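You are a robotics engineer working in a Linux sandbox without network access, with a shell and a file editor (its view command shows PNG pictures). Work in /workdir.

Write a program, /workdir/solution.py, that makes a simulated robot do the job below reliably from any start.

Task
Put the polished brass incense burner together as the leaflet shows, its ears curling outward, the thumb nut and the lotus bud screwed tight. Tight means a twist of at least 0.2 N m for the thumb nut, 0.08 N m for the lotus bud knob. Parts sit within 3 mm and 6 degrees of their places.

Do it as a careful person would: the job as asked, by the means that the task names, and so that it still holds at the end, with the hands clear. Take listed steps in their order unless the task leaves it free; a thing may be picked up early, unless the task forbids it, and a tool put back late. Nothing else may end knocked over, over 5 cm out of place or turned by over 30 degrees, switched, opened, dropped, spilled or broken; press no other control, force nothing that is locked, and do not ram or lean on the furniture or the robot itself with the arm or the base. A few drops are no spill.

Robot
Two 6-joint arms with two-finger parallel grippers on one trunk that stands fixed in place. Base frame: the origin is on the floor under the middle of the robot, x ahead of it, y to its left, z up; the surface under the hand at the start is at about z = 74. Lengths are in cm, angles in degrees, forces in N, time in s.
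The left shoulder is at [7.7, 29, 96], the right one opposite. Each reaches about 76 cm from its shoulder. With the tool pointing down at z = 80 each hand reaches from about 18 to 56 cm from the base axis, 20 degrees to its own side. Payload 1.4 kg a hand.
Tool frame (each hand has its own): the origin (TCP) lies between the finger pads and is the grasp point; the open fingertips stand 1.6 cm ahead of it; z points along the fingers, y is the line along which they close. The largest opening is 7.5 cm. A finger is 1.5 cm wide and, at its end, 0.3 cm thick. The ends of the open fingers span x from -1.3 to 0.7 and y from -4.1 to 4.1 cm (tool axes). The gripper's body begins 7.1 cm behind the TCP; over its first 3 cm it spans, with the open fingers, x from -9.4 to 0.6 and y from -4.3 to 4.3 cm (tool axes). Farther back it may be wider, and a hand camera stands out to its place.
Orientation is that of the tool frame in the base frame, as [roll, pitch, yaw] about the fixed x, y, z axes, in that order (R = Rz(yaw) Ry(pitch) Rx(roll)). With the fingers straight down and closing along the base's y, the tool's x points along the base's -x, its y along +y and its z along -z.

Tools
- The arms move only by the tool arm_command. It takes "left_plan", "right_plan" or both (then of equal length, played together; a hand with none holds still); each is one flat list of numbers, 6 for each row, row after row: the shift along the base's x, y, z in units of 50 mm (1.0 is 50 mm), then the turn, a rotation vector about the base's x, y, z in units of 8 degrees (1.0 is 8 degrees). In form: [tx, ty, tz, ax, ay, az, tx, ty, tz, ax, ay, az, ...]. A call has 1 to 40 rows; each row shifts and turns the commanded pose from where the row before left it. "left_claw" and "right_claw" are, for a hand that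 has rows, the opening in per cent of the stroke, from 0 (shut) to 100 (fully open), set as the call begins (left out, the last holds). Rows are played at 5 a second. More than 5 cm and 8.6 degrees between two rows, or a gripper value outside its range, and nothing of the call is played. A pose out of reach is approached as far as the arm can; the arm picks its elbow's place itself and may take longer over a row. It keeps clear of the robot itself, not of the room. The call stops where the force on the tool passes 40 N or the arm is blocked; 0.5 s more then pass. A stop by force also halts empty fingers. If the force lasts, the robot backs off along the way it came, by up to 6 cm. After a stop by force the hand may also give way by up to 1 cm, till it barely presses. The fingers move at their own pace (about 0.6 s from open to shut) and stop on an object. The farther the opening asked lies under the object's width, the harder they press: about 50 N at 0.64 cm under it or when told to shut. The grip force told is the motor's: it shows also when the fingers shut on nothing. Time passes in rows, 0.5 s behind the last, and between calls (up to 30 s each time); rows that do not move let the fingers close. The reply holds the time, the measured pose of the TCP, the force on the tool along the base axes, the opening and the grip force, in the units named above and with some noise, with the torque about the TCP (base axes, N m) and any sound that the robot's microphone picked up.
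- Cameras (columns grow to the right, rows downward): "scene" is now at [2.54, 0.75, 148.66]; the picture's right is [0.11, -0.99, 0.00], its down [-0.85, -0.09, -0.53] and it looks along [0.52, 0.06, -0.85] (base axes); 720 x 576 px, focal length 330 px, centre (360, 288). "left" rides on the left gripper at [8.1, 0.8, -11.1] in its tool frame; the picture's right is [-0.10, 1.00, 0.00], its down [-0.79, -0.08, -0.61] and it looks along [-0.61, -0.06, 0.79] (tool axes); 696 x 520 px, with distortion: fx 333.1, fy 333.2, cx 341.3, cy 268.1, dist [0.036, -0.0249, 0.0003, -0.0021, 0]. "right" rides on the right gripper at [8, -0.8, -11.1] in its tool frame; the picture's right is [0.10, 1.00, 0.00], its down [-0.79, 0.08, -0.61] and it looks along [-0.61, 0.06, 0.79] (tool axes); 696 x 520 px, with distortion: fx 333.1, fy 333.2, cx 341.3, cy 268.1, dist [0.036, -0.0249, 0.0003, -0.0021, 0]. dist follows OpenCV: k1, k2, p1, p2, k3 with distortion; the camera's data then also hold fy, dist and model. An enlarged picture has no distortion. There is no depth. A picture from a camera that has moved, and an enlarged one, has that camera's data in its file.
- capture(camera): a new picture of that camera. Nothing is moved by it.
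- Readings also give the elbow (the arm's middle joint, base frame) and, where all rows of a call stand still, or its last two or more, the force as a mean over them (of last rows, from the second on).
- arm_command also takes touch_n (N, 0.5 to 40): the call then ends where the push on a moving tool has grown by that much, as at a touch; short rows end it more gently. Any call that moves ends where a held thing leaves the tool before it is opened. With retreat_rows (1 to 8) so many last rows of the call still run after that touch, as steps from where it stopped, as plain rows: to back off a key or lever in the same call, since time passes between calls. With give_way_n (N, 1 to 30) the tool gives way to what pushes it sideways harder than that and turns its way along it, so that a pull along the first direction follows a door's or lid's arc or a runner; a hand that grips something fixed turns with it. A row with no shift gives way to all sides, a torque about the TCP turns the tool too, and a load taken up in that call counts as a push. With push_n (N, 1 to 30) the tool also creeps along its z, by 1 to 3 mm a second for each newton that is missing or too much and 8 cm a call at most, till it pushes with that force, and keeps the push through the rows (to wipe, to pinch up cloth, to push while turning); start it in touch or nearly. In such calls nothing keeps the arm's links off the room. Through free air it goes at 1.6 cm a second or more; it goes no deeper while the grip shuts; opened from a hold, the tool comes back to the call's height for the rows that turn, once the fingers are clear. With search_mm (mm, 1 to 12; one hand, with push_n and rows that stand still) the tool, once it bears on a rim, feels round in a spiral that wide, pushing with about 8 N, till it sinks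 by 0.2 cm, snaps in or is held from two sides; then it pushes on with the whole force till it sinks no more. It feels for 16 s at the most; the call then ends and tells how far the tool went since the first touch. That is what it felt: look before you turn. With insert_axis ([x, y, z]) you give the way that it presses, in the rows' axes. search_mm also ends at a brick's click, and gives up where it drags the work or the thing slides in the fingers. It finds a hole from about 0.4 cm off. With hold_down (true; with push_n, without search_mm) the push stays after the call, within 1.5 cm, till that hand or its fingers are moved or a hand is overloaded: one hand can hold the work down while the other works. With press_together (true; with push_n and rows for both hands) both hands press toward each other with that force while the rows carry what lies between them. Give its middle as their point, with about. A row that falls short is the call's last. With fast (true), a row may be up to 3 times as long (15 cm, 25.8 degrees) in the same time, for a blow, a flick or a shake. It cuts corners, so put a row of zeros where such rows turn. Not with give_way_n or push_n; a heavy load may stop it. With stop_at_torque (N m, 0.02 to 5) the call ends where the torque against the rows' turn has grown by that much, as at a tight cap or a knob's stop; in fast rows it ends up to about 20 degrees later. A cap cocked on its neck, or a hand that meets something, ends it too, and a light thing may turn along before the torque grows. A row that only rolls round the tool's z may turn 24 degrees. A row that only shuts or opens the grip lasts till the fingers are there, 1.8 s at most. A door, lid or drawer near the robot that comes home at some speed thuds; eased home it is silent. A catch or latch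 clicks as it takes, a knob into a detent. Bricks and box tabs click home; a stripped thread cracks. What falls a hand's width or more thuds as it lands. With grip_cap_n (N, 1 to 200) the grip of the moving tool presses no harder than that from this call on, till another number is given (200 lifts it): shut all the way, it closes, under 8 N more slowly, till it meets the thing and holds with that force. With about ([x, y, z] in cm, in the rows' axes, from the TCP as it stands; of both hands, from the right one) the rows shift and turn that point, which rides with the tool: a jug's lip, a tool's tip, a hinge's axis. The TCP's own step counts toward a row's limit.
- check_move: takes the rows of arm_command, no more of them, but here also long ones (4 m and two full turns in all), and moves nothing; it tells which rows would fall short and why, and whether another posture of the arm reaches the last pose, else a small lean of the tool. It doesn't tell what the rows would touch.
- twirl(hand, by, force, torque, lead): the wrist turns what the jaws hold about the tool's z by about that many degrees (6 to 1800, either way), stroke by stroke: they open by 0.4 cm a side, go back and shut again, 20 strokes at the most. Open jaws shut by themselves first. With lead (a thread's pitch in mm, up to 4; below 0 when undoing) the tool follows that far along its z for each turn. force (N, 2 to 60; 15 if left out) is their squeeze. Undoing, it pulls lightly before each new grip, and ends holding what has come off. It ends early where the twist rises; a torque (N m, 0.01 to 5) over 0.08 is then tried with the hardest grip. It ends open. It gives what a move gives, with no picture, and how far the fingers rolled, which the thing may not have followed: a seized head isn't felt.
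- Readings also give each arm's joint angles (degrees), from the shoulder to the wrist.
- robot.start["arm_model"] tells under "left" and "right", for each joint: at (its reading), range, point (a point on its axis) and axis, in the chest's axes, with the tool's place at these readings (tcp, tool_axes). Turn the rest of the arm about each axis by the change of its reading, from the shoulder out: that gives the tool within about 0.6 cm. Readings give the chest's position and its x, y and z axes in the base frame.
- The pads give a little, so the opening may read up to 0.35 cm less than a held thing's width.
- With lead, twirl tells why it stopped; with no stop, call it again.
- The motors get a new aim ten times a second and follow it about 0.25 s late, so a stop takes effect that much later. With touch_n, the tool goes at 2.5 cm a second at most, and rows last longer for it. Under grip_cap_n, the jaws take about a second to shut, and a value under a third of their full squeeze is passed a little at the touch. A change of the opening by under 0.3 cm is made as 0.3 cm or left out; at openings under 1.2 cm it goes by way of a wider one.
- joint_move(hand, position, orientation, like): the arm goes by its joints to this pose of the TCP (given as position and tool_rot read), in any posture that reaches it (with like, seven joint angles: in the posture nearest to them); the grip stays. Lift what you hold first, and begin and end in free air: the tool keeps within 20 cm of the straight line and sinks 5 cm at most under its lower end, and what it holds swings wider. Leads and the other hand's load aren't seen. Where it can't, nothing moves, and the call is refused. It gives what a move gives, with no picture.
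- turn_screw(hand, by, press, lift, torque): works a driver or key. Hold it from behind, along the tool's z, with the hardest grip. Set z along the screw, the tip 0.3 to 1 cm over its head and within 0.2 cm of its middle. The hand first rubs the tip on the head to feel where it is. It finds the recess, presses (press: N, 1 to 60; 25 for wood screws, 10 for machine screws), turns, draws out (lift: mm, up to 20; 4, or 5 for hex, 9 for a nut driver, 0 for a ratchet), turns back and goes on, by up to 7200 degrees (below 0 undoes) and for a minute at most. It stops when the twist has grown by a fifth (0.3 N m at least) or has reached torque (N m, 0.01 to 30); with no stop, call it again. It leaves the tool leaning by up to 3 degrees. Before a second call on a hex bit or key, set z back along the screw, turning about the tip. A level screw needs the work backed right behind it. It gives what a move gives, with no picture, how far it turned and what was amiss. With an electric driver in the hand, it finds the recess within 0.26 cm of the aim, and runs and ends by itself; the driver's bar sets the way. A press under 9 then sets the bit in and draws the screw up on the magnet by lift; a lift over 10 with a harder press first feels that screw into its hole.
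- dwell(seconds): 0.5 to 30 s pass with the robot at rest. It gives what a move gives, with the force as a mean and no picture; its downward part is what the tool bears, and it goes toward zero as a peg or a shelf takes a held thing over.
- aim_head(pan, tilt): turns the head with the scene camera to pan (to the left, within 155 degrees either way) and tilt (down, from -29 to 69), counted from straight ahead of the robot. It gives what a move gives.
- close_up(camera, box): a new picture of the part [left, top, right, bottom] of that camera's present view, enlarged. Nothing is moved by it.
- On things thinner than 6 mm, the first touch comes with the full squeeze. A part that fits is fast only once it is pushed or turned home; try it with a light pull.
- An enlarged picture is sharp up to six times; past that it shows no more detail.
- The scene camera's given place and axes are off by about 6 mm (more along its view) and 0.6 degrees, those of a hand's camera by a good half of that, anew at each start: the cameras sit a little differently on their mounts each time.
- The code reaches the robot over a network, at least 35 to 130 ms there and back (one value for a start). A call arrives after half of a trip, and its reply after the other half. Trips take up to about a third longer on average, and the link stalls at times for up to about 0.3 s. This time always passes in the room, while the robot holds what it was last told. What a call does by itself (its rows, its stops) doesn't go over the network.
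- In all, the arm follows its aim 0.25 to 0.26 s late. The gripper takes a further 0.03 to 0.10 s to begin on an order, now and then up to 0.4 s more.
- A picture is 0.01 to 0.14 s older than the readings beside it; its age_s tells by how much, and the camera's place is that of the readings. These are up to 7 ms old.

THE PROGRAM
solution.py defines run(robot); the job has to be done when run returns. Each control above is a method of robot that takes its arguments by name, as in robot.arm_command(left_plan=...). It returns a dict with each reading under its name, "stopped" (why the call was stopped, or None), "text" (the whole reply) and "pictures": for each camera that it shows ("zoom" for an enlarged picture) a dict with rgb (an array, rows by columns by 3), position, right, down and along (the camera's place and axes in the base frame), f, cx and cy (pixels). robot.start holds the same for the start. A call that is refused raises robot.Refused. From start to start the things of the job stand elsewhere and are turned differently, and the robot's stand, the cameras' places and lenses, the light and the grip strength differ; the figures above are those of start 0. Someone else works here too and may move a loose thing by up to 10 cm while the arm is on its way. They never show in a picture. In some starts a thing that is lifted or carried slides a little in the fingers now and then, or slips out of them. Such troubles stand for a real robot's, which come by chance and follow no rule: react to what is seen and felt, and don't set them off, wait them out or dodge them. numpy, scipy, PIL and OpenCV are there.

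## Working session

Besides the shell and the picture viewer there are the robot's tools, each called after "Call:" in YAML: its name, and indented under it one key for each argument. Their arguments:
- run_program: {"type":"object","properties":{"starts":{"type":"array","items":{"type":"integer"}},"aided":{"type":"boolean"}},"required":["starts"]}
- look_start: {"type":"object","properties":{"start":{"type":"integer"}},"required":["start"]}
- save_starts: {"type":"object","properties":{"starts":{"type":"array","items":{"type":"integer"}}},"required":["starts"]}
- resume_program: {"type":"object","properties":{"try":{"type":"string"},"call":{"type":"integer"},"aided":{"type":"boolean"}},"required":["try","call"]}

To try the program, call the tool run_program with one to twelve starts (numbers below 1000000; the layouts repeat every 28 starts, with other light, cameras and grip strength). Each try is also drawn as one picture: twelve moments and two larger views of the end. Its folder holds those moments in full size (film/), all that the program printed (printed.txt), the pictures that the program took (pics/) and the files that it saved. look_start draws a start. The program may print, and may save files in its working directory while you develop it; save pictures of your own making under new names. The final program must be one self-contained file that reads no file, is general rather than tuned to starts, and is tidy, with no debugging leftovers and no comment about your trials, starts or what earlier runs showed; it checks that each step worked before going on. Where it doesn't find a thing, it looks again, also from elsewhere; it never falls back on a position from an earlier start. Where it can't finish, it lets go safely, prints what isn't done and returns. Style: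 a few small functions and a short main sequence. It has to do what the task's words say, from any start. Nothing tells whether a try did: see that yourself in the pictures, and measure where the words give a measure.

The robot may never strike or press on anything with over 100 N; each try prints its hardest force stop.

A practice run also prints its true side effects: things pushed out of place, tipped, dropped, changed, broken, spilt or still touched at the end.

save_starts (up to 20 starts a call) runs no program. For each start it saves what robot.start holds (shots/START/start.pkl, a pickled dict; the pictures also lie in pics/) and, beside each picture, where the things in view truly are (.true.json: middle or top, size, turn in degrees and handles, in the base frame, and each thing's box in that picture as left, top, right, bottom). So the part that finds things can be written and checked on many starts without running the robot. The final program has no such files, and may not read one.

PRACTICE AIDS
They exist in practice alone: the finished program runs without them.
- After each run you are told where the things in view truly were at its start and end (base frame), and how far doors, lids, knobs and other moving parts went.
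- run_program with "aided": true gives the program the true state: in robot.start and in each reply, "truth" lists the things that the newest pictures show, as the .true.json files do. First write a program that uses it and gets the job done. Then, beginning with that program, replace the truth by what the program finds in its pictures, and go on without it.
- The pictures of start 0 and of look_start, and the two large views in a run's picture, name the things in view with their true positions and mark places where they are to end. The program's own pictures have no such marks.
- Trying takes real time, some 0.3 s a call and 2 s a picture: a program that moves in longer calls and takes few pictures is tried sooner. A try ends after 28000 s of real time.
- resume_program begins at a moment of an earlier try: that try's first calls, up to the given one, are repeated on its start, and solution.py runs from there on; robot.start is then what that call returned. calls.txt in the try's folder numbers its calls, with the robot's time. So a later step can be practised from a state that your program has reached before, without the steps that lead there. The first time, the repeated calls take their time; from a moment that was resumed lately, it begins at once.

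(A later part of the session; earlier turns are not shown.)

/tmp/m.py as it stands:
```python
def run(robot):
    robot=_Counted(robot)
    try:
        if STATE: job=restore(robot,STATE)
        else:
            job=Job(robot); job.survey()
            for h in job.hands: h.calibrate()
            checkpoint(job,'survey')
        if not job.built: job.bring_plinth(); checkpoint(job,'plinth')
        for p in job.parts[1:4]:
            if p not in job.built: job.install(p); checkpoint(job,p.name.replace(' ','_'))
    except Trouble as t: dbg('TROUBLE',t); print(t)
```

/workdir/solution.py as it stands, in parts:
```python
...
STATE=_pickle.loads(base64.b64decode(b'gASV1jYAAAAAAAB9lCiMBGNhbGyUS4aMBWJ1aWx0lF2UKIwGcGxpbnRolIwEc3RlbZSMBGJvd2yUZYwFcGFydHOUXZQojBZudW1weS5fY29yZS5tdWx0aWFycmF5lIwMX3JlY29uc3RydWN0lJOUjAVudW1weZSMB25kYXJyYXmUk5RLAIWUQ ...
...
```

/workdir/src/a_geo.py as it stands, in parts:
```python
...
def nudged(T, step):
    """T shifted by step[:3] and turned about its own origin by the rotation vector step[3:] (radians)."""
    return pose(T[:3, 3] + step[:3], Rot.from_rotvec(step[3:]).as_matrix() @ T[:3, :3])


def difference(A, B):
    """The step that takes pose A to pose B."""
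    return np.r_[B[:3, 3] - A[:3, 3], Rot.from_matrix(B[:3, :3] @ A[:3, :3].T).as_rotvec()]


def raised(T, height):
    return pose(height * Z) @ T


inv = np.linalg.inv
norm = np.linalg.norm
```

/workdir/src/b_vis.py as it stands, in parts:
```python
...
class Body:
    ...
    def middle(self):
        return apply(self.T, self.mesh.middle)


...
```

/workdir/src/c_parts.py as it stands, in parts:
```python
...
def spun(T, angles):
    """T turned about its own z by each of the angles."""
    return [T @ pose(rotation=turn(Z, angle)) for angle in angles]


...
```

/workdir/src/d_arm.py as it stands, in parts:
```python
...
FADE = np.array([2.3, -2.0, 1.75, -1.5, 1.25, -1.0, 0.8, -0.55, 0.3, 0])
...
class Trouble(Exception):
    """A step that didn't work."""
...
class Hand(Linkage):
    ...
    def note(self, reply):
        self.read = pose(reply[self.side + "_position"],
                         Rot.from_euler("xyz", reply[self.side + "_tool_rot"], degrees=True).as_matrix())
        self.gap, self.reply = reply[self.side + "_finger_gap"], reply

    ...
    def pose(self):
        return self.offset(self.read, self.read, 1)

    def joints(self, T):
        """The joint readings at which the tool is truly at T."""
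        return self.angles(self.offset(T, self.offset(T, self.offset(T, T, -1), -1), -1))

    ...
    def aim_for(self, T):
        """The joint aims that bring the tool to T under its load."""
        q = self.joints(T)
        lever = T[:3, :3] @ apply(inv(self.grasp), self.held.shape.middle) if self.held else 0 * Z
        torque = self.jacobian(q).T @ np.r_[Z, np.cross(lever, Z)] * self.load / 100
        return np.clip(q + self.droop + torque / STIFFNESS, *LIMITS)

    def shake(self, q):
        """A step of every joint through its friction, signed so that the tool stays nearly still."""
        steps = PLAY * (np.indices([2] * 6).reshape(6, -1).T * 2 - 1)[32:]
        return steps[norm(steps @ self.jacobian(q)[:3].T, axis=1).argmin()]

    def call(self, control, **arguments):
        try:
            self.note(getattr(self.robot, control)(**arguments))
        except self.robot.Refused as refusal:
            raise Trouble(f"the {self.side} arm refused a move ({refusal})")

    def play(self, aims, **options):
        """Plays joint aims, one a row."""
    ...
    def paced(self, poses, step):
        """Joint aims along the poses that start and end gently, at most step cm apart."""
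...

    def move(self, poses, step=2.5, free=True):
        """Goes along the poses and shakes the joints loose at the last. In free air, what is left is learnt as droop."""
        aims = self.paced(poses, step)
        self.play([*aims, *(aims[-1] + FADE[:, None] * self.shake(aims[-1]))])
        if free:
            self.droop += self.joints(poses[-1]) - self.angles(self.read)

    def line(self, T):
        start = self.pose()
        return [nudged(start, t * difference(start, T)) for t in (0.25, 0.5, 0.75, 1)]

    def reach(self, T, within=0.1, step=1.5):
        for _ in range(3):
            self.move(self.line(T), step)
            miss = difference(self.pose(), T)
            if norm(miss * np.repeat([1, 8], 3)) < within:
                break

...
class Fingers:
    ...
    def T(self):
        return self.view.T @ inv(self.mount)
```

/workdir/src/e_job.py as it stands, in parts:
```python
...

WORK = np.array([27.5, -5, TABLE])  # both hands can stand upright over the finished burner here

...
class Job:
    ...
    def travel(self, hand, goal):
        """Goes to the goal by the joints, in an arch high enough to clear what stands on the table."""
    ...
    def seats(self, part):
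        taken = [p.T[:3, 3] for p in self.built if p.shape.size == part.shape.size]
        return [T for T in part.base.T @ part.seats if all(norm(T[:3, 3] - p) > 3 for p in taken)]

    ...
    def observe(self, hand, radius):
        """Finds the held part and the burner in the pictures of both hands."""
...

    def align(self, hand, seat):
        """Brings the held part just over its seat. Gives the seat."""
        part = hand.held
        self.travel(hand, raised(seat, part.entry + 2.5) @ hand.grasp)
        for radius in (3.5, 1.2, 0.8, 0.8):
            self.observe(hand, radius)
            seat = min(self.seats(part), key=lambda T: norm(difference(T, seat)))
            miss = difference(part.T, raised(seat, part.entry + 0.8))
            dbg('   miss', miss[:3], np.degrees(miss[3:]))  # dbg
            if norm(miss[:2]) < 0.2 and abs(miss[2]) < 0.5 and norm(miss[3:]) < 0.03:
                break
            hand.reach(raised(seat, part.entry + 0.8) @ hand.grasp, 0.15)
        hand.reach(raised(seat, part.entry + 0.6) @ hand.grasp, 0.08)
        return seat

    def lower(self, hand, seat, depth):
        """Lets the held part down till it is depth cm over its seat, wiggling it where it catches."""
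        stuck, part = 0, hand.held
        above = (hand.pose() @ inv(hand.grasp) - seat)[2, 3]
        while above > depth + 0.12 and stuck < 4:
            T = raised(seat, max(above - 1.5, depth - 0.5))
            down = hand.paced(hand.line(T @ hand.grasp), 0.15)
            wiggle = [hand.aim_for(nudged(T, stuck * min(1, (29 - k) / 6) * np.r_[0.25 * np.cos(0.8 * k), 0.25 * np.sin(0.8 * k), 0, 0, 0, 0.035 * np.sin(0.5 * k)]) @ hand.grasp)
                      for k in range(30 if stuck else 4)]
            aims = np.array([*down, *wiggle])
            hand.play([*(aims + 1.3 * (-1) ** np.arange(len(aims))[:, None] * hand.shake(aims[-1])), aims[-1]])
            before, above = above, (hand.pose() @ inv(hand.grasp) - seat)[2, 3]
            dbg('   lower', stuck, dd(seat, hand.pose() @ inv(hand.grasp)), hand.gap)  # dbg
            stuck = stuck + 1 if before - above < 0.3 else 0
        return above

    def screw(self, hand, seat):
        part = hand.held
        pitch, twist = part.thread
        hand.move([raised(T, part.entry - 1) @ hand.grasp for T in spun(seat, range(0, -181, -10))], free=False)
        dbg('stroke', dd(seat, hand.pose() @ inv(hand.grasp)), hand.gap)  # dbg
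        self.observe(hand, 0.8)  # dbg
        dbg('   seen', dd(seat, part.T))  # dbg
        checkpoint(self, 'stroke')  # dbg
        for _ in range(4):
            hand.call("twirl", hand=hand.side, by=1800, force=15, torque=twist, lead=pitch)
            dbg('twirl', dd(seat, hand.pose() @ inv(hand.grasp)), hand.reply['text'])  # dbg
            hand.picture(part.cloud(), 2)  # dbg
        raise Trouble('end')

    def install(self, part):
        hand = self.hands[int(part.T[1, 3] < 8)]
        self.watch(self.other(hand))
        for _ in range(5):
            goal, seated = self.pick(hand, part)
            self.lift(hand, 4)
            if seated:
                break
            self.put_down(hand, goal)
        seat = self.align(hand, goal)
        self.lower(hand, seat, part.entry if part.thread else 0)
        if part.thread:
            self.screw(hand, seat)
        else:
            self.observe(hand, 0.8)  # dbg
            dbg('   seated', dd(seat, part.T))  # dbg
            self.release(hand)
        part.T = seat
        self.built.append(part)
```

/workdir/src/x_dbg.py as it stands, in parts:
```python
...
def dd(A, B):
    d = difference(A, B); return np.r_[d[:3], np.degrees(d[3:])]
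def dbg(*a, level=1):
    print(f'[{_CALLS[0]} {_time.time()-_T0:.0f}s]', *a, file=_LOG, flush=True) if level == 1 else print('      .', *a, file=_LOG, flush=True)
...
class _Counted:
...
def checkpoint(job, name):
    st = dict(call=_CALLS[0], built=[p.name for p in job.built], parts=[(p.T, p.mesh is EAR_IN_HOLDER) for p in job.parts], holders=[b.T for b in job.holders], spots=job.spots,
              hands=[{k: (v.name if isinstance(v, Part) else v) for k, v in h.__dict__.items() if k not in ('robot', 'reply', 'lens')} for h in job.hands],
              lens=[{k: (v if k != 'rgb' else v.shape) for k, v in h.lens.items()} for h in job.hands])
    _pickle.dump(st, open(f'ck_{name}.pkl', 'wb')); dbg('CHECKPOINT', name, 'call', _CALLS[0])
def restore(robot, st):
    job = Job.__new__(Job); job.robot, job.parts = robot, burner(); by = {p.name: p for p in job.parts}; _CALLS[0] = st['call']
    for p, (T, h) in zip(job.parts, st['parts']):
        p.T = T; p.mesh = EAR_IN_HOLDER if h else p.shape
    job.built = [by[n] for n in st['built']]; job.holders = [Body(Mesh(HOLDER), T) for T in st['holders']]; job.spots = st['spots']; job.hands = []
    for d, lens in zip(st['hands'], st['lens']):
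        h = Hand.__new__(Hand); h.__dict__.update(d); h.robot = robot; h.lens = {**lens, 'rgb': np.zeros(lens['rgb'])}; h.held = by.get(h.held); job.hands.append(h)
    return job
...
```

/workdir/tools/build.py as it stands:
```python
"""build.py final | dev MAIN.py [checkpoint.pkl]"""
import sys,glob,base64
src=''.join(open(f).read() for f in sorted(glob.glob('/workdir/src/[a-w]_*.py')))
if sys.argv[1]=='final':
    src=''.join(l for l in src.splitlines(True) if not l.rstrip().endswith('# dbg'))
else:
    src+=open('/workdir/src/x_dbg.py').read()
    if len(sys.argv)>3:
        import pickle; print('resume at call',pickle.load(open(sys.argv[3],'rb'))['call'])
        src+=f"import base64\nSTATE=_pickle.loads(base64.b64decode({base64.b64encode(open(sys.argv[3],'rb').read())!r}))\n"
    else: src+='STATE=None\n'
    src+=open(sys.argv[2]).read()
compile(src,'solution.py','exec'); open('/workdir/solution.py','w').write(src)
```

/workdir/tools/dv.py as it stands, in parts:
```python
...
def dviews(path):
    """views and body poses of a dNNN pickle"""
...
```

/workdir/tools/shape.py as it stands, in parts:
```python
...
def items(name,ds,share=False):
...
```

```bash
cd /workdir && cat > /tmp/e.py <<'EOF'
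def run(robot):
    robot=_Counted(robot); job=restore(robot,STATE); part=job.parts[3]; hand=job.hands[1]
    for p in job.parts[1:3]: p.T=min(job.parts[0].T@p.seats,key=lambda T:norm(difference(T,p.T)))
    hand.note(robot.start); seat=min(job.seats(part),key=lambda T:norm(difference(T,hand.pose()@inv(hand.grasp))))
    def tr(): 
        t={x['name']:x for x in robot.capture(camera='right')['truth']}; return np.subtract(t['thumb nut']['centre'],t['brass plinth']['centre']),t['thumb nut'].get('tilt'),t['thumb nut'].get('yaw')
    job.observe(hand,1); T=raised(seat,part.entry+0.3)@hand.grasp; hand.move([T]); job.observe(hand,1); T=raised(seat,part.entry+0.2)@hand.grasp
    for k in range(8):
        d0=hand.droop.copy(); hand.move([T]); hand.droop=(hand.droop+d0)/2; e=dd(seat,hand.pose()@inv(hand.grasp)); dbg(e)
        if k>1 and norm(e[:2])<0.04: break
    dbg(tr()); checkpoint(job,'centred')
    for d in (0,-.2,-.4,-.6,-1):
        hand.move([raised(seat,part.entry+d)@hand.grasp],free=False); dbg('down',d,dd(seat,hand.pose()@inv(hand.grasp)),hand.reply['right_ft_force'])
    dbg(tr())
    job.observe(hand,1); dbg('seen',dd(seat,part.T)); checkpoint(job,'down')
    for a in (-20,-40,-60,-90):
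        hand.move([raised(spun(seat,[a])[0],part.entry-1)@hand.grasp],free=False); dbg('turn',a,dd(seat,hand.pose()@inv(hand.grasp)),hand.reply['right_ft_force'],tr(),[l for l in hand.reply['text'].splitlines() if not l.startswith(('left','right','chest','head','time'))])
    checkpoint(job,'turned')
    hand.move([raised(spun(seat,[a])[0],part.entry+1.5)@hand.grasp],free=False); dbg('pull',dd(seat,hand.pose()@inv(hand.grasp)),hand.reply['right_ft_force'],tr())
EOF
python3 tools/build.py dev /tmp/e.py runs/013_start13/ck_over.pkl
```

```text
resume at call 134
```

Call:
resume_program:
  try: "013_start13"
  call: 134
  aided: true

```text
start 13: the program ran to its end; ended at 439 s after 29 calls; force stops 0; side effects: burner nut is still touched; picture: runs/016_start13/film.png
truly, at the start (base frame, cm): brass plinth middle [53.3, 14.8, 79.0], turned -67.0 degrees; burner stem middle [35.0, 37.1, 76.0], turned -56.0 degrees; burner bowl middle [55.0, 44.7, 78.1], turned 29.0 degrees; burner ear middle [57.2, -5.1, 78.3], turned 90.0 degrees; burner ear middle [57.2, -14.9, 78.3], turned -90.0 degrees; pierced burner lid middle [49.2, -4.9, 77.6], turned -157.0 degrees; thumb nut middle [51.6, -16.4, 76.3], turned -138.0 degrees; lotus bud knob middle [44.2, -17.5, 76.8], turned -90.0 degrees; long red lacquer board middle [52.5, 39.0, 74.4], turned -91.0 degrees; square red lacquer board middle [51.0, -10.0, 75.3], turned -90.0 degrees
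truly, at the end (base frame, cm): brass plinth middle [27.0, -4.3, 79.0], turned -89.0 degrees; burner stem middle [27.0, -4.3, 78.2], turned -89.0 degrees; burner bowl middle [27.1, -4.4, 83.5], turned -88.0 degrees; burner ear middle [57.2, -5.1, 78.3], turned 90.0 degrees; burner ear middle [57.2, -14.9, 78.3], turned -90.0 degrees; pierced burner lid middle [49.2, -4.9, 77.6], turned -157.0 degrees; thumb nut middle [27.0, -4.3, 84.7], turned 166.0 degrees; lotus bud knob middle [44.2, -17.5, 76.8], turned -90.0 degrees; square red lacquer board middle [51.0, -10.0, 75.3], turned -90.0 degrees; long red lacquer board middle [52.5, 39.0, 74.4], turned -91.0 degrees
```

```bash
cd /workdir/runs/016_start13 && cat log.txt | grep -v travel | cut -c1-300
```

```text
[136 7s] observe [0.76 0.76 0.79] [0.74 0.67 0.82 0.75] jump [-0.01 -0.38  0.06  1.67  0.38 -1.1 ]
[139 15s] observe [0.88 0.79 0.8 ] [0.73 0.67 0.82 0.74] jump [ 0.04 -0.07  0.04 -0.16 -0.04  0.06]
[140 20s] [-0.01  0.09  1.71  0.19 -0.04  0.01]
[141 23s] [ 0.01  0.04  1.65  0.05 -0.09 -0.08]
[142 26s] [-0.02 -0.05  1.63  0.11  0.02  0.01]
[143 29s] [-0.04  0.01  1.7  -0.11  0.03  0.22]
[144 33s] [-0.04  0.01  1.64  0.05 -0.09 -0.08]
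[145 33s] (array([0. , 0. , 6.9]), 0, -102.0)
[145 33s] CHECKPOINT centred call 145
[146 39s] down 0 [ 0.04  0.08  1.4  -0.04 -0.04 -0.08] [0.5, 0.8, -1.2]
[147 43s] down -0.2 [-0.05 -0.07  1.25 -0.16  0.16  0.  ] [-0.1, -0.1, -1.4]
[148 47s] down -0.4 [-0.01 -0.04  1.02 -0.08  0.1  -0.09] [-0.3, 1.3, -0.6]
[149 50s] down -0.6 [ 0.02 -0.07  0.82 -0.02  0.22 -0.01] [-0.5, 0.0, -1.9]
[150 54s] down -1 [ 0.02 -0.    0.39 -0.15  0.18  0.2 ] [0.4, 0.3, -2.0]
[151 55s] (array([0. , 0. , 5.7]), 0, -102.0)
[153 60s] observe [0.8  0.8  0.78] [0.78 0.7  0.78 0.75] jump [0.01 0.01 0.03 0.06 0.02 0.15]
[153 60s] seen [-0.04  0.01  0.51 -0.05 -0.47 -0.01]
[153 60s] CHECKPOINT down call 153
[155 68s] turn -20 [  0.06  -0.11   0.35  -0.3    0.01 -20.23] [-1.2, -1.3, -3.3] (array([0. , 0. , 5.7]), 0, -123.0) []
[157 74s] turn -40 [  0.03  -0.19   0.25  -0.68  -0.07 -39.65] [0.4, -1.3, -1.4] (array([0. , 0. , 5.7]), 0, -143.0) []
[159 80s] turn -60 [  0.05  -0.39   0.13  -0.98  -0.19 -60.02] [-1.0, -0.1, -3.5] (array([0. , 0. , 5.7]), 0, -164.0) []
[161 86s] turn -90 [ -0.02  -0.52   0.02  -1.41  -0.74 -89.62] [1.3, 1.7, -3.1] (array([0. , 0. , 5.7]), 0, 166.0) []
[161 86s] CHECKPOINT turned call 161
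[163 91s] pull [ -0.1   -0.68   0.18  -3.13  -0.83 -89.89] [-0.2, -2.2, -16.5] (array([0. , 0. , 5.7]), 0, 166.0)
```

```bash
cd /workdir && cat > /tmp/e.py <<'EOF'
def run(robot):
    robot=_Counted(robot); job=restore(robot,STATE); part=job.parts[3]; hand=job.hands[1]
    hand.note(robot.start); seat=min(job.seats(part),key=lambda T:norm(difference(T,hand.pose()@inv(hand.grasp))))
    def tr(): 
        t={x['name']:x for x in robot.capture(camera='right')['truth']}; return np.subtract(t['thumb nut']['centre'],t['brass plinth']['centre']),t['thumb nut'].get('tilt'),t['thumb nut'].get('yaw'),t['brass plinth']['centre'],t['brass plinth']['yaw']
    job.observe(hand,1); hand.move([raised(seat,0.45)@hand.grasp],free=False)
    for k in range(3):
        hand.call("twirl", hand=hand.side, by=900, force=15, torque=0.35, lead=1.0); r=hand.reply
        dbg('twirl',r['time_s'],dd(seat,hand.pose()@inv(hand.grasp)),r['right_joint angles'],r['right_ft_force'],r['right_torque'],hand.gap,[l for l in r['text'].splitlines() if not l.startswith(('left','right','chest','head','time'))],tr())
EOF
python3 tools/build.py dev /tmp/e.py runs/016_start13/ck_turned.pkl
```

```text
resume at call 161
```

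Call:
resume_program:
  try: "016_start13"
  call: 161
  aided: true

```text
start 13: the program ran to its end; ended at 562 s after 9 calls; force stops 0; side effects: burner bowl is still touched; picture: runs/017_start13/film.png
truly, at the start (base frame, cm): brass plinth middle [53.3, 14.8, 79.0], turned -67.0 degrees; burner stem middle [35.0, 37.1, 76.0], turned -56.0 degrees; burner bowl middle [55.0, 44.7, 78.1], turned 29.0 degrees; burner ear middle [57.2, -5.1, 78.3], turned 90.0 degrees; burner ear middle [57.2, -14.9, 78.3], turned -90.0 degrees; pierced burner lid middle [49.2, -4.9, 77.6], turned -157.0 degrees; thumb nut middle [51.6, -16.4, 76.3], turned -138.0 degrees; lotus bud knob middle [44.2, -17.5, 76.8], turned -90.0 degrees; long red lacquer board middle [52.5, 39.0, 74.4], turned -91.0 degrees; square red lacquer board middle [51.0, -10.0, 75.3], turned -90.0 degrees
truly, at the end (base frame, cm): brass plinth middle [27.0, -5.4, 79.0], turned -85.0 degrees; burner stem middle [27.0, -5.4, 78.2], turned -85.0 degrees; burner bowl middle [27.0, -5.4, 83.5], turned -89.0 degrees; burner ear middle [57.2, -5.1, 78.3], turned 90.0 degrees; burner ear middle [57.2, -14.9, 78.3], turned -90.0 degrees; pierced burner lid middle [49.2, -4.9, 77.6], turned -157.0 degrees; thumb nut middle [27.0, -5.4, 84.6], turned 61.0 degrees; lotus bud knob middle [44.2, -17.5, 76.8], turned -90.0 degrees; square red lacquer board middle [51.0, -10.0, 75.3], turned -90.0 degrees; long red lacquer board middle [52.5, 39.0, 74.4], turned -91.0 degrees
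```

```bash
cd /workdir/runs/017_start13 && cat log.txt | grep -v travel | cut -c1-500
```

```text
[163 71s] observe [0.83 0.8  0.8 ] [0.79 0.72 0.84 0.74] jump [ 0.03  0.41  0.52 -0.22 -0.06 -0.42]
[166 129s] twirl 484.4 [  -0.38   -0.76    0.34   -0.96   -1.68 -128.62] [46.5, 11.2, 0.0, 118.4, 44.7, 89.7, 109.5] [-0.3, -1.3, -0.6] [-0.01, 0.0, 0.17] 6.52 ['stopped: the force on the tool changed by as much as was asked; the commanded pose is now the measured one', 'fingers rolled: 111.0', 'strokes: 3'] (array([0. , 0. , 5.6]), 0, 54.0, [27.0, -4.5, 79.0], -93.0)
[168 164s] twirl 516.0 [  -0.33   -0.69   -0.07   -1.54   -0.31 -136.94] [46.2, 10.8, 0.0, 120.2, 43.2, 88.5, 117.4] [0.0, 0.8, -0.4] [-0.05, 0.02, 0.0] 2.69 ['fingers rolled: 3.0', 'strokes: 3', 'stopped: the arm has no room for the strokes'] (array([0. , 0. , 5.6]), 0, 53.0, [27.0, -4.5, 79.0], -93.0)
[170 214s] twirl 561.7 [  -0.7    -0.94    0.2    -1.7    -0.61 -128.7 ] [46.1, 11.0, 0.0, 119.1, 44.5, 88.7, 109.1] [0.0, -0.4, 0.1] [0.05, -0.02, 0.13] 7.06 ['stopped: the force on the tool changed by as much as was asked; the commanded pose is now the measured one', 'fingers rolled: 1.0', 'strokes: 1'] (array([0. , 0. , 5.6]), 0, 61.0, [27.0, -5.4, 79.0], -85.0)
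```

```bash
cd /workdir
python3 - <<'EOF'
s=open('src/e_job.py').read()
a=s.index("    def align(self, hand, seat):"); b=s.index("    def install(self, part):")
s=s[:a]+'''    def align(self, hand, seat):
        """Brings the held part just over its seat."""
        part = hand.held
        goal = raised(seat, part.entry + 0.7)
        for _ in range(4):
            hand.reach(goal @ hand.grasp, 0.15)
            self.observe(hand, 1.2)
            miss = difference(part.T, goal)
            dbg('   miss', miss[:3], np.degrees(miss[3:]))  # dbg
            if norm(miss[:3]) < 0.4 and norm(miss[3:]) < 0.04:
                return hand.reach(raised(goal, -0.3) @ hand.grasp, 0.1)
        raise Trouble(f"the {part.name} doesn't stay over its place")

    def lower(self, hand, seat, depth):
        """Lets the held part down till it is depth cm over its seat, feeling round where it catches."""
        stuck, above = 0, hand.height(seat)
        while above > depth + 0.1 and stuck < 5:
            T = raised(seat, above - 0.3 - 0.1 * stuck if stuck else max(above - 1.2, depth - 0.4))
            k = np.arange(30 if stuck else 3)[:, None]
            circles = np.hstack([np.cos(0.5 * k), np.sin(0.5 * k), 0 * k, 0 * k, 0 * k, 0.12 * np.sin(0.7 * k)])
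            circles *= 0.14 * stuck * np.minimum(1, np.minimum(k, k[::-1]) / 8)
            hand.jiggle([*hand.paced(hand.line(T @ hand.grasp), 0.2), *(hand.aim_for(nudged(T, step) @ hand.grasp) for step in circles)])
            before, above = above, hand.height(seat)
            dbg('   lower', stuck, dd(seat, hand.pose() @ inv(hand.grasp)), hand.gap)  # dbg
            stuck = stuck + 1 if before - above < 0.2 else 0
        return above

    def sweep(self, hand, seat):
        """Turns the held part in the air to learn the joint aims that keep it on its axis through a stroke."""
        stations, corrections = (STROKE, STROKE / 2, 0), []
        for angle in stations:
            T = raised(spun(seat, [-angle])[0], hand.held.entry + 1.5)
            hand.move([T @ hand.grasp])
            self.observe(hand, 1.5)
            corrections.append(hand.aim_for(T @ hand.grasp) - hand.angles(T @ hand.grasp))
        curve = np.polyfit(stations, corrections, 2)
        return lambda angle, height: hand.angles(raised(spun(seat, [-angle])[0], height) @ hand.grasp) + np.polyval(curve, angle)

    def screw(self, hand, seat, aim):
        """Turns the held part down its thread, stroke by stroke, till it resists with its twist."""
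        part, height, claw = hand.held, hand.height(seat), hand.side + "_claw"
        pitch, twist = part.thread
        angles = np.linspace(0, STROKE, 30)
        for _ in range(16):
            hand.play([aim(0, height)] * 4 + [aim(0, height - 0.7)] * 2, grip_cap_n=20, **{claw: 0})
            dbg('   gripped', hand.gap, hand.reply[hand.side + '_gripper_force'], dd(seat, hand.pose() @ inv(hand.grasp)))  # dbg
            try:
                hand.play([aim(angle, height - 0.7) for angle in angles], stop_at_torque=twist)
            except Trouble as t: dbg(t); break  # dbg
            finally: dbg('   stroke', dd(seat, hand.pose() @ inv(hand.grasp)), hand.reply[hand.side + '_ft_force'], hand.reply[hand.side + '_torque'], dbg_truth(self, part))  # dbg
            height = max(0, height - pitch / 10 * STROKE / 360)
            back = [aim(STROKE, height + 0.6 * max(0, k - 2)) for k in range(6)] + [aim(angle, height + 1.8) for angle in angles[::-1]]
            hand.play(back, **{claw: (part.width + 1.2) / 0.075})
            hand.settle([aim(0, height + 0.6 * k) for k in (3, 2, 1, 0)])
            checkpoint(self, f'stroke{_}')  # dbg
        raise Trouble('end')

'''+s[b:]
a=s.index("        seat = self.align(hand, goal)"); b=s.index("        else:\n            self.observe(hand, 0.8)  # dbg")
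s=s[:a]+'''        seat = goal
        self.travel(hand, raised(seat, part.entry + 2.5) @ hand.grasp)
        self.observe(hand, 3.5)
        aim = self.sweep(hand, seat) if part.thread else None
        self.align(hand, seat)
        self.lower(hand, seat, 0.55 if part.thread else 0)
        if part.thread:
            self.screw(hand, seat, aim)
'''+s[b:]
s=s.replace("WORK = np.array","STROKE = 190\nWORK = np.array")
open('src/e_job.py','w').write(s)
s=open('src/d_arm.py').read()
a=s.index("    def move(self, poses"); b=s.index("    def line(self, T)")
s=s[:a]+'''    def settle(self, aims):
        """Plays the aims and shakes the joints loose at the last."""
        self.play([*aims, *(aims[-1] + FADE[:, None] * self.shake(aims[-1]))])

    def jiggle(self, aims):
        """Plays the aims with the joints shaken all the way, so that friction doesn't hold them back."""
        self.settle([q + 1.3 * (-1) ** (len(aims) - k) * self.shake(aims[-1]) for k, q in enumerate(aims)] + [aims[-1]])

    def move(self, poses, step=2.5, gain=1.0):
        """Goes along the poses. That share of what it then misses the last by is learnt as droop."""
        self.settle(self.paced(poses, step))
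        self.droop += gain * (self.joints(poses[-1]) - self.angles(self.read))

    def height(self, seat):
        return (self.pose() @ inv(self.grasp) - seat)[2, 3]

'''+s[b:]
s=s.replace('''        for _ in range(3):
            self.move(self.line(T), step)
            miss = difference(self.pose(), T)
            if norm(miss * np.repeat([1, 8], 3)) < within:''','''        for gain in (0.8, 0.5, 0.4):
            self.move(self.line(T), step, gain)
            if norm(difference(self.pose(), T) * [1, 1, 0.5, 6, 6, 6]) < within:''')
open('src/d_arm.py','w').write(s)
s=open('src/e_job.py').read().replace("free=False","gain=0"); open('src/e_job.py','w').write(s)
s=open('src/x_dbg.py').read()
s+='''def dbg_truth(job, part):
    if 'truth' not in job.robot.start: return ''
    t = job.robot.capture(camera='right')['truth']; f = lambda n: min([x for x in t if n in x['name']], key=lambda x: norm(x['centre'] - part.middle()), default=None)
    return [x and (x['centre'], x['tilt'], x['yaw']) for x in (f(part.name.split()[-1]), f(part.base.name))]
'''
open('src/x_dbg.py','w').write(s)
EOF
python3 - <<'EOF'
s=open('/tmp/m.py').read()
s=s.replace("if STATE: job=restore(robot,STATE)","if STATE:\n            job=restore(robot,STATE)\n            for p in job.built[1:3]: p.T=min(job.parts[0].T@p.seats,key=lambda T:norm(difference(T,p.T)))")
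open('/tmp/m.py','w').write(s)
EOF
python3 tools/build.py dev /tmp/m.py runs/010_start13/ck_bowl.pkl
```

```text
resume at call 96
```

Call:
resume_program:
  try: "010_start13"
  call: 96
  aided: true

```text
start 13: the program ran to its end; ended at 701 s after 108 calls; force stops 0; side effects: none; picture: runs/018_start13/film.png
truly, at the start (base frame, cm): brass plinth middle [53.3, 14.8, 79.0], turned -67.0 degrees; burner stem middle [35.0, 37.1, 76.0], turned -56.0 degrees; burner bowl middle [55.0, 44.7, 78.1], turned 29.0 degrees; burner ear middle [57.2, -5.1, 78.3], turned 90.0 degrees; burner ear middle [57.2, -14.9, 78.3], turned -90.0 degrees; pierced burner lid middle [49.2, -4.9, 77.6], turned -157.0 degrees; thumb nut middle [51.6, -16.4, 76.3], turned -138.0 degrees; lotus bud knob middle [44.2, -17.5, 76.8], turned -90.0 degrees; long red lacquer board middle [52.5, 39.0, 74.4], turned -91.0 degrees; square red lacquer board middle [51.0, -10.0, 75.3], turned -90.0 degrees
truly, at the end (base frame, cm): brass plinth middle [27.0, -4.3, 79.0], turned -89.0 degrees; burner stem middle [27.0, -4.3, 78.2], turned -89.0 degrees; burner bowl middle [27.1, -4.3, 83.5], turned -88.0 degrees; burner ear middle [57.2, -5.1, 78.3], turned 90.0 degrees; burner ear middle [57.2, -14.9, 78.3], turned -90.0 degrees; pierced burner lid middle [49.2, -4.9, 77.6], turned -157.0 degrees; thumb nut middle [27.0, -4.3, 84.1], turned -125.0 degrees; lotus bud knob middle [44.2, -17.5, 76.8], turned -90.0 degrees; square red lacquer board middle [51.0, -10.0, 75.3], turned -90.0 degrees; long red lacquer board middle [52.5, 39.0, 74.4], turned -91.0 degrees
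end
```

```bash
cd /workdir/runs/018_start13 && cat log.txt | grep -v "travel\|CHECK" | cut -c1-260
```

```text
[99 7s] plan thumb nut [np.float64(0.74)] (array([ 21.,  47.,  72.,  53.,  -0., -98.]), array([ 56.,  13., 106.,  56.,   0., -97.]), array([27.82, -3.87, 82.53]))
[101 12s] look thumb nut 0.86 jump [-0.39 -1.86 -1.47  0.77 -0.97  0.26] err [-0.28 -1.   -1.69] [ 0.5  4.9 -2.1]
[101 12s] plan thumb nut [np.float64(0.74)] (array([ 23.,  49.,  65.,  60.,   0., -96.]), array([ 59.,  14., 100.,  61.,   0., -94.]), array([27.82, -3.87, 82.53]))
[103 16s] look thumb nut 0.88 jump [-0.   -0.16  0.05 -0.21 -0.24  0.05] err [-0.34 -1.14 -1.64] [ 0.2  4.7 -2. ]
[105 20s] grip thumb nut 2.63 [ 0.13  0.03  0.1   0.17 -0.18  0.02]
[106 24s] lift 2.63 [-0.04 -0.08 -0.23  0.33 -0.19  0.08]
[109 36s] observe [0.75 0.75 0.81] [0.78 0.77 0.8  0.79] jump [ 0.88 -1.01  0.39 -1.77 -0.12 -1.5 ]
[112 50s] observe [0.8  0.87 0.81] [0.72 0.78 0.83 0.77] jump [0.3  0.91 0.1  0.32 0.65 0.39]
[115 59s] observe [0.82 0.84 0.8 ] [0.72 0.73 0.85 0.77] jump [-0.18 -0.49  0.25 -0.49 -0.46 -0.23]
[118 69s] observe [0.69 0.76 0.8 ] [0.73 0.68 0.8  0.77] jump [ 0.17 -0.58 -0.45  0.38 -0.01  0.14]
[121 76s] observe [0.8  0.8  0.79] [0.78 0.67 0.81 0.76] jump [-0.01 -0.02 -0.01 -0.08  0.06  0.13]
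[121 76s]    miss [ 0.15 -0.06  0.  ] [-0.17 -0.12  0.13]
[123 89s]    lower 0 [ 0.01  0.05  0.68  0.01 -0.08  0.18] 2.63
[124 95s]    lower 0 [ 0.01  0.05  0.47  0.09 -0.14  0.09] 2.63
[125 97s]    gripped 2.66 19.9 [ 0.07  0.    0.44  0.09 -0.13 -0.01]
[127 105s]    stroke [ -0.2   -1.03   0.17  -0.78   0.29 170.94] [3.7, 1.9, 4.0] [-0.16, 0.12, 0.09] [([27.0, -4.3, 84.6], 0, 68.0), ([27.1, -4.4, 83.5], 0, -88.0)]
[130 116s]    gripped 2.66 16.4 [ 0.04  0.04  0.67 -0.13 -0.12  0.19]
[132 125s]    stroke [ -0.23  -1.01   0.34  -0.72  -0.29 171.21] [3.3, 1.5, 5.3] [-0.16, 0.09, 0.05] [([27.0, -4.3, 84.6], 0, -117.0), ([27.1, -4.3, 83.5], 0, -88.0)]
[135 136s]    gripped 2.66 15.9 [ 0.08 -0.03  0.61  0.07  0.04  0.27]
[137 146s]    stroke [ -0.26  -1.02   0.28  -0.38   0.03 171.01] [2.9, 1.2, 5.2] [-0.11, 0.07, 0.05] [([27.0, -4.3, 84.5], 0, 54.0), ([27.1, -4.3, 83.5], 0, -88.0)]
[140 156s]    gripped 2.66 16.8 [ 0.11 -0.02  0.48 -0.07 -0.02  0.08]
[142 164s]    stroke [ -0.21  -1.02   0.15  -0.49   0.1  171.12] [0.9, -0.4, 3.9] [-0.13, -0.07, 0.07] [([27.0, -4.3, 84.5], 0, -135.0), ([27.1, -4.3, 83.5], 0, -88.0)]
[145 177s]    gripped 2.66 16.5 [ 0.19 -0.04  0.46  0.01 -0.29  0.11]
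[147 186s]    stroke [ -0.37  -0.92   0.11   0.01  -0.23 171.17] [4.1, 2.2, 5.0] [-0.15, 0.16, 0.09] [([27.0, -4.3, 84.4], 0, 38.0), ([27.1, -4.3, 83.5], 0, -88.0)]
[150 196s]    gripped 2.66 16.8 [ 0.14 -0.01  0.4   0.07 -0.18  0.29]
[152 204s]    stroke [ -0.27  -0.97   0.1   -0.59  -0.01 171.12] [2.2, 2.1, 4.2] [-0.15, 0.12, 0.08] [([27.0, -4.3, 84.4], 0, -151.0), ([27.1, -4.3, 83.5], 0, -88.0)]
[155 213s]    gripped 2.66 16.7 [ 0.13 -0.02  0.31 -0.07 -0.02  0.08]
[157 222s]    stroke [ -0.3   -0.97  -0.    -0.58  -0.02 171.22] [2.2, 1.5, 5.6] [-0.11, 0.1, 0.06] [([27.0, -4.3, 84.3], 0, 21.0), ([27.1, -4.3, 83.5], 0, -88.0)]
[160 231s]    gripped 2.66 16.4 [ 0.09 -0.01  0.3  -0.07 -0.01  0.18]
[162 243s]    stroke [ -0.26  -1.01  -0.03  -0.42  -0.13 171.3 ] [2.6, 1.4, 4.2] [-0.12, 0.06, 0.09] [([27.0, -4.3, 84.3], 0, -166.0), ([27.1, -4.3, 83.5], 0, -88.0)]
[165 255s]    gripped 2.66 16.5 [ 0.11 -0.01  0.18 -0.2  -0.05  0.29]
[167 268s]    stroke [ -0.31  -0.96  -0.16  -0.04  -0.38 171.27] [-1.0, 0.2, 3.5] [-0.04, 0.06, 0.02] [([27.0, -4.3, 84.2], 0, 6.0), ([27.1, -4.3, 83.5], 0, -88.0)]
[170 280s]    gripped 2.66 17.1 [ 0.17 -0.03  0.11 -0.21 -0.06  0.09]
[172 294s]    stroke [ -0.33  -0.97  -0.24   0.04  -0.25 171.27] [0.8, 1.8, 5.1] [0.0, -0.1, 0.04] [([27.0, -4.3, 84.2], 0, 178.0), ([27.1, -4.3, 83.5], 0, -88.0)]
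[175 309s]    gripped 2.66 15.9 [ 0.21 -0.07  0.14 -0.11 -0.09  0.09]
[177 323s]    stroke [ -0.38  -0.94  -0.19   0.53  -0.56 171.03] [0.4, 1.2, 5.3] [-0.13, -0.01, 0.08] [([27.0, -4.3, 84.1], 0, -9.0), ([27.1, -4.3, 83.5], 0, -88.0)]
[180 336s]    gripped 2.66 15.6 [ 0.17 -0.05  0.06 -0.34 -0.09  0.2 ]
[182 351s]    stroke [ -0.2   -1.04  -0.54  -0.27   0.12 172.11] [2.6, 2.6, 3.5] [-0.21, 0.04, 0.19] [([27.0, -4.3, 84.1], 0, -120.0), ([27.1, -4.3, 83.5], 0, -88.0)]
[185 361s]    gripped 2.66 16.5 [ 0.17 -0.07  0.08 -0.28  0.03  0.39]
[187 375s]    stroke [ -0.23  -1.    -0.62  -0.17   0.06 171.9 ] [3.2, 1.9, 3.9] [-0.06, -0.08, 0.19] [([27.0, -4.3, 84.1], 0, -121.0), ([27.1, -4.3, 83.5], 0, -88.0)]
[190 385s]    gripped 2.66 16.2 [ 0.21 -0.06  0.01 -0.51  0.02  0.3 ]
[192 398s]    stroke [ -0.24  -1.02  -0.66  -0.19   0.24 172.21] [2.3, 1.5, 2.8] [0.11, -0.01, 0.18] [([27.0, -4.3, 84.1], 0, -123.0), ([27.1, -4.3, 83.5], 0, -88.0)]
[195 406s]    gripped 2.66 17.5 [ 0.22 -0.1  -0.09 -0.37  0.06  0.19]
[197 426s]    stroke [ -0.22  -1.04  -0.7   -0.17   0.23 172.31] [1.3, 1.5, 2.7] [0.03, -0.05, 0.13] [([27.0, -4.3, 84.1], 0, -124.0), ([27.1, -4.3, 83.5], 0, -88.0)]
[200 437s]    gripped 2.69 16.6 [ 0.2  -0.13 -0.08 -0.59  0.08  0.4 ]
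[202 452s]    stroke [ -0.25  -1.02  -0.81   0.08   0.07 172.19] [2.1, 1.6, 3.0] [-0.03, -0.08, 0.14] [([27.0, -4.3, 84.1], 0, -125.0), ([27.1, -4.3, 83.5], 0, -88.0)]
[204 458s] TROUBLE end
```

```bash
cd /workdir && grep CHECK runs/018_start13/log.txt | sed -n 10,12p; sed -i 's/grip_cap_n=20,/grip_cap_n=200,/; s/for _ in range(16):/for _ in range(4):/' src/e_job.py && cat > /tmp/e.py <<'EOF'
def run(robot):
    robot=_Counted(robot); job=restore(robot,STATE); part=job.parts[3]; hand=job.hands[1]
    hand.note(robot.start); seat=min(job.seats(part),key=lambda T:norm(difference(T,hand.pose()@inv(hand.grasp))))
    c0=hand.aim_for(seat@hand.grasp)-hand.angles(seat@hand.grasp); e0=hand.error.copy(); cs=[c0]
    for a,e in ((95,[.4,.4,.5,0,0,0]),(190,[.8,.6,.3,.015,0,0])):
        hand.error=e0+e; T=spun(seat,[-a])[0]@hand.grasp; cs.append(hand.aim_for(T)-hand.angles(T))
    hand.error=e0; curve=np.polyfit((0,95,190),cs,2)
    aim=lambda angle, height: hand.angles(raised(spun(seat, [-angle])[0], height) @ hand.grasp) + np.polyval(curve, angle)
    hand.play([aim(0,.1)]*4+[aim(0,-.6)]*2,grip_cap_n=200,right_claw=0)
    for a in range(0,190,19):
        hand.play([aim(a+k,-.6) for k in (6,12,19)]); dbg(a,hand.reply['right_gripper_force'],hand.reply['right_torque'],np.degrees(hand.aim-hand.angles(hand.read)),dbg_truth(job,part))
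    hand.play([aim(190,.1)]*4+[aim(190,1),aim(190,1.9)],right_claw=54); hand.play([aim(a,1.9) for a in range(190,-1,-19)],fast=True); hand.settle([aim(0,h) for h in (1.9,1.3,.7,.1)])
    hand.play([aim(0,.1)]*4+[aim(0,-.6)]*2,right_claw=0)
    try: hand.play([aim(a,-.6) for a in np.linspace(0,190,26)],stop_at_torque=0.3)
    except Trouble as t: dbg(t)
    dbg(hand.reply['right_torque'],np.degrees(hand.angles(hand.read)),dbg_truth(job,part))
EOF
python3 tools/build.py dev /tmp/e.py runs/018_start13/ck_stroke10.pkl
```

```text
[174 304s] CHECKPOINT stroke9 call 174
[179 329s] CHECKPOINT stroke10 call 179
[184 358s] CHECKPOINT stroke11 call 184
resume at call 179
```

Call:
resume_program:
  try: "018_start13"
  call: 179
  aided: true

```text
start 13: the program ran to its end; ended at 605 s after 27 calls; force stops 0; side effects: burner nut is still touched; picture: runs/019_start13/film.png
truly, at the start (base frame, cm): brass plinth middle [53.3, 14.8, 79.0], turned -67.0 degrees; burner stem middle [35.0, 37.1, 76.0], turned -56.0 degrees; burner bowl middle [55.0, 44.7, 78.1], turned 29.0 degrees; burner ear middle [57.2, -5.1, 78.3], turned 90.0 degrees; burner ear middle [57.2, -14.9, 78.3], turned -90.0 degrees; pierced burner lid middle [49.2, -4.9, 77.6], turned -157.0 degrees; thumb nut middle [51.6, -16.4, 76.3], turned -138.0 degrees; lotus bud knob middle [44.2, -17.5, 76.8], turned -90.0 degrees; long red lacquer board middle [52.5, 39.0, 74.4], turned -91.0 degrees; square red lacquer board middle [51.0, -10.0, 75.3], turned -90.0 degrees
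truly, at the end (base frame, cm): brass plinth middle [27.0, -4.3, 79.0], turned -89.0 degrees; burner bowl middle [27.1, -4.3, 83.5], turned -88.0 degrees; burner ear middle [57.2, -5.1, 78.3], turned 90.0 degrees; burner ear middle [57.2, -14.9, 78.3], turned -90.0 degrees; pierced burner lid middle [49.2, -4.9, 77.6], turned -157.0 degrees; thumb nut middle [27.0, -4.3, 84.1], turned -140.0 degrees; square red lacquer board middle [51.0, -10.0, 75.3], turned -90.0 degrees; long red lacquer board middle [52.5, 39.0, 74.4], turned -91.0 degrees
```

```bash
cd /workdir/runs/019_start13 && cat log.txt | grep -v "travel\|CHECK" | cut -c1-260
```

```text
[182 341s] 0 58.5 [0.29, -0.05, 0.09] [ 0.17  0.48 -0.06 -0.51 -0.23  0.66] [([27.0, -4.3, 84.1], 0, -28.0), ([27.1, -4.3, 83.5], 0, -88.0)]
[184 346s] 19 59.1 [-0.09, 0.26, 0.09] [-0.08  0.59 -0.26 -0.38 -0.48  0.87] [([27.0, -4.3, 84.1], 0, -46.0), ([27.1, -4.3, 83.5], 0, -88.0)]
[186 351s] 38 59.0 [0.18, -0.25, 0.07] [-0.04  0.46 -0.16 -0.49 -0.28  0.8 ] [([27.0, -4.3, 84.1], 0, -65.0), ([27.1, -4.3, 83.5], 0, -88.0)]
[188 354s] 57 59.6 [-0.06, -0.21, 0.05] [-0.15  0.42 -0.1  -0.59 -0.31  0.94] [([27.0, -4.3, 84.1], 0, -84.0), ([27.1, -4.3, 83.5], 0, -88.0)]
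[190 357s] 76 58.9 [-0.08, -0.06, 0.13] [-0.21  0.69 -0.56 -0.16 -0.32  1.25] [([27.0, -4.3, 84.1], 0, -103.0), ([27.1, -4.3, 83.5], 0, -88.0)]
[192 360s] 95 59.1 [0.2, -0.23, 0.28] [-0.33  0.42 -0.21 -0.45 -0.17  2.5 ] [([27.0, -4.3, 84.1], 0, -121.0), ([27.1, -4.3, 83.5], 0, -88.0)]
[194 362s] 114 59.5 [0.02, 0.08, 0.35] [-0.01 -0.33  0.83 -1.19  0.15  2.65] [([27.0, -4.3, 84.1], 0, -131.0), ([27.1, -4.3, 83.5], 0, -88.0)]
[196 365s] 133 58.9 [0.07, -0.19, 0.49] [-0.15 -0.51  1.12 -1.13 -0.04  4.23] [([27.0, -4.3, 84.1], 0, -137.0), ([27.1, -4.3, 83.5], 0, -88.0)]
[198 368s] 152 58.8 [0.11, -0.02, 0.31] [ 0.18 -0.5   1.11 -1.34 -0.02  3.01] [([27.0, -4.3, 84.1], 0, -140.0), ([27.1, -4.3, 83.5], 0, -88.0)]
[200 372s] 171 58.9 [0.05, -0.01, 0.25] [ 0.09 -0.29  0.92 -1.29 -0.32  2.87] [([27.0, -4.3, 84.1], 0, -140.0), ([27.1, -4.3, 83.5], 0, -88.0)]
[205 384s] REPLY stopped in row 4 (right hand): the torque grew by the amount asked; the commanded pose is now the measured one [('stopped in row 4 (right hand)', 'the torque grew by the amount asked; the commanded pose is now the measured one')]
[205 384s] the right arm was stopped (stopped in row 4 (right hand): the torque grew by the amount asked; the commanded pose is now the measured one)
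[206 385s] [0.05, -0.12, -0.07] [ 61.66  15.61  97.98  59.97   0.2  -81.1 ] [([27.0, -4.3, 84.1], 0, -140.0), ([27.1, -4.3, 83.5], 0, -88.0)]
```

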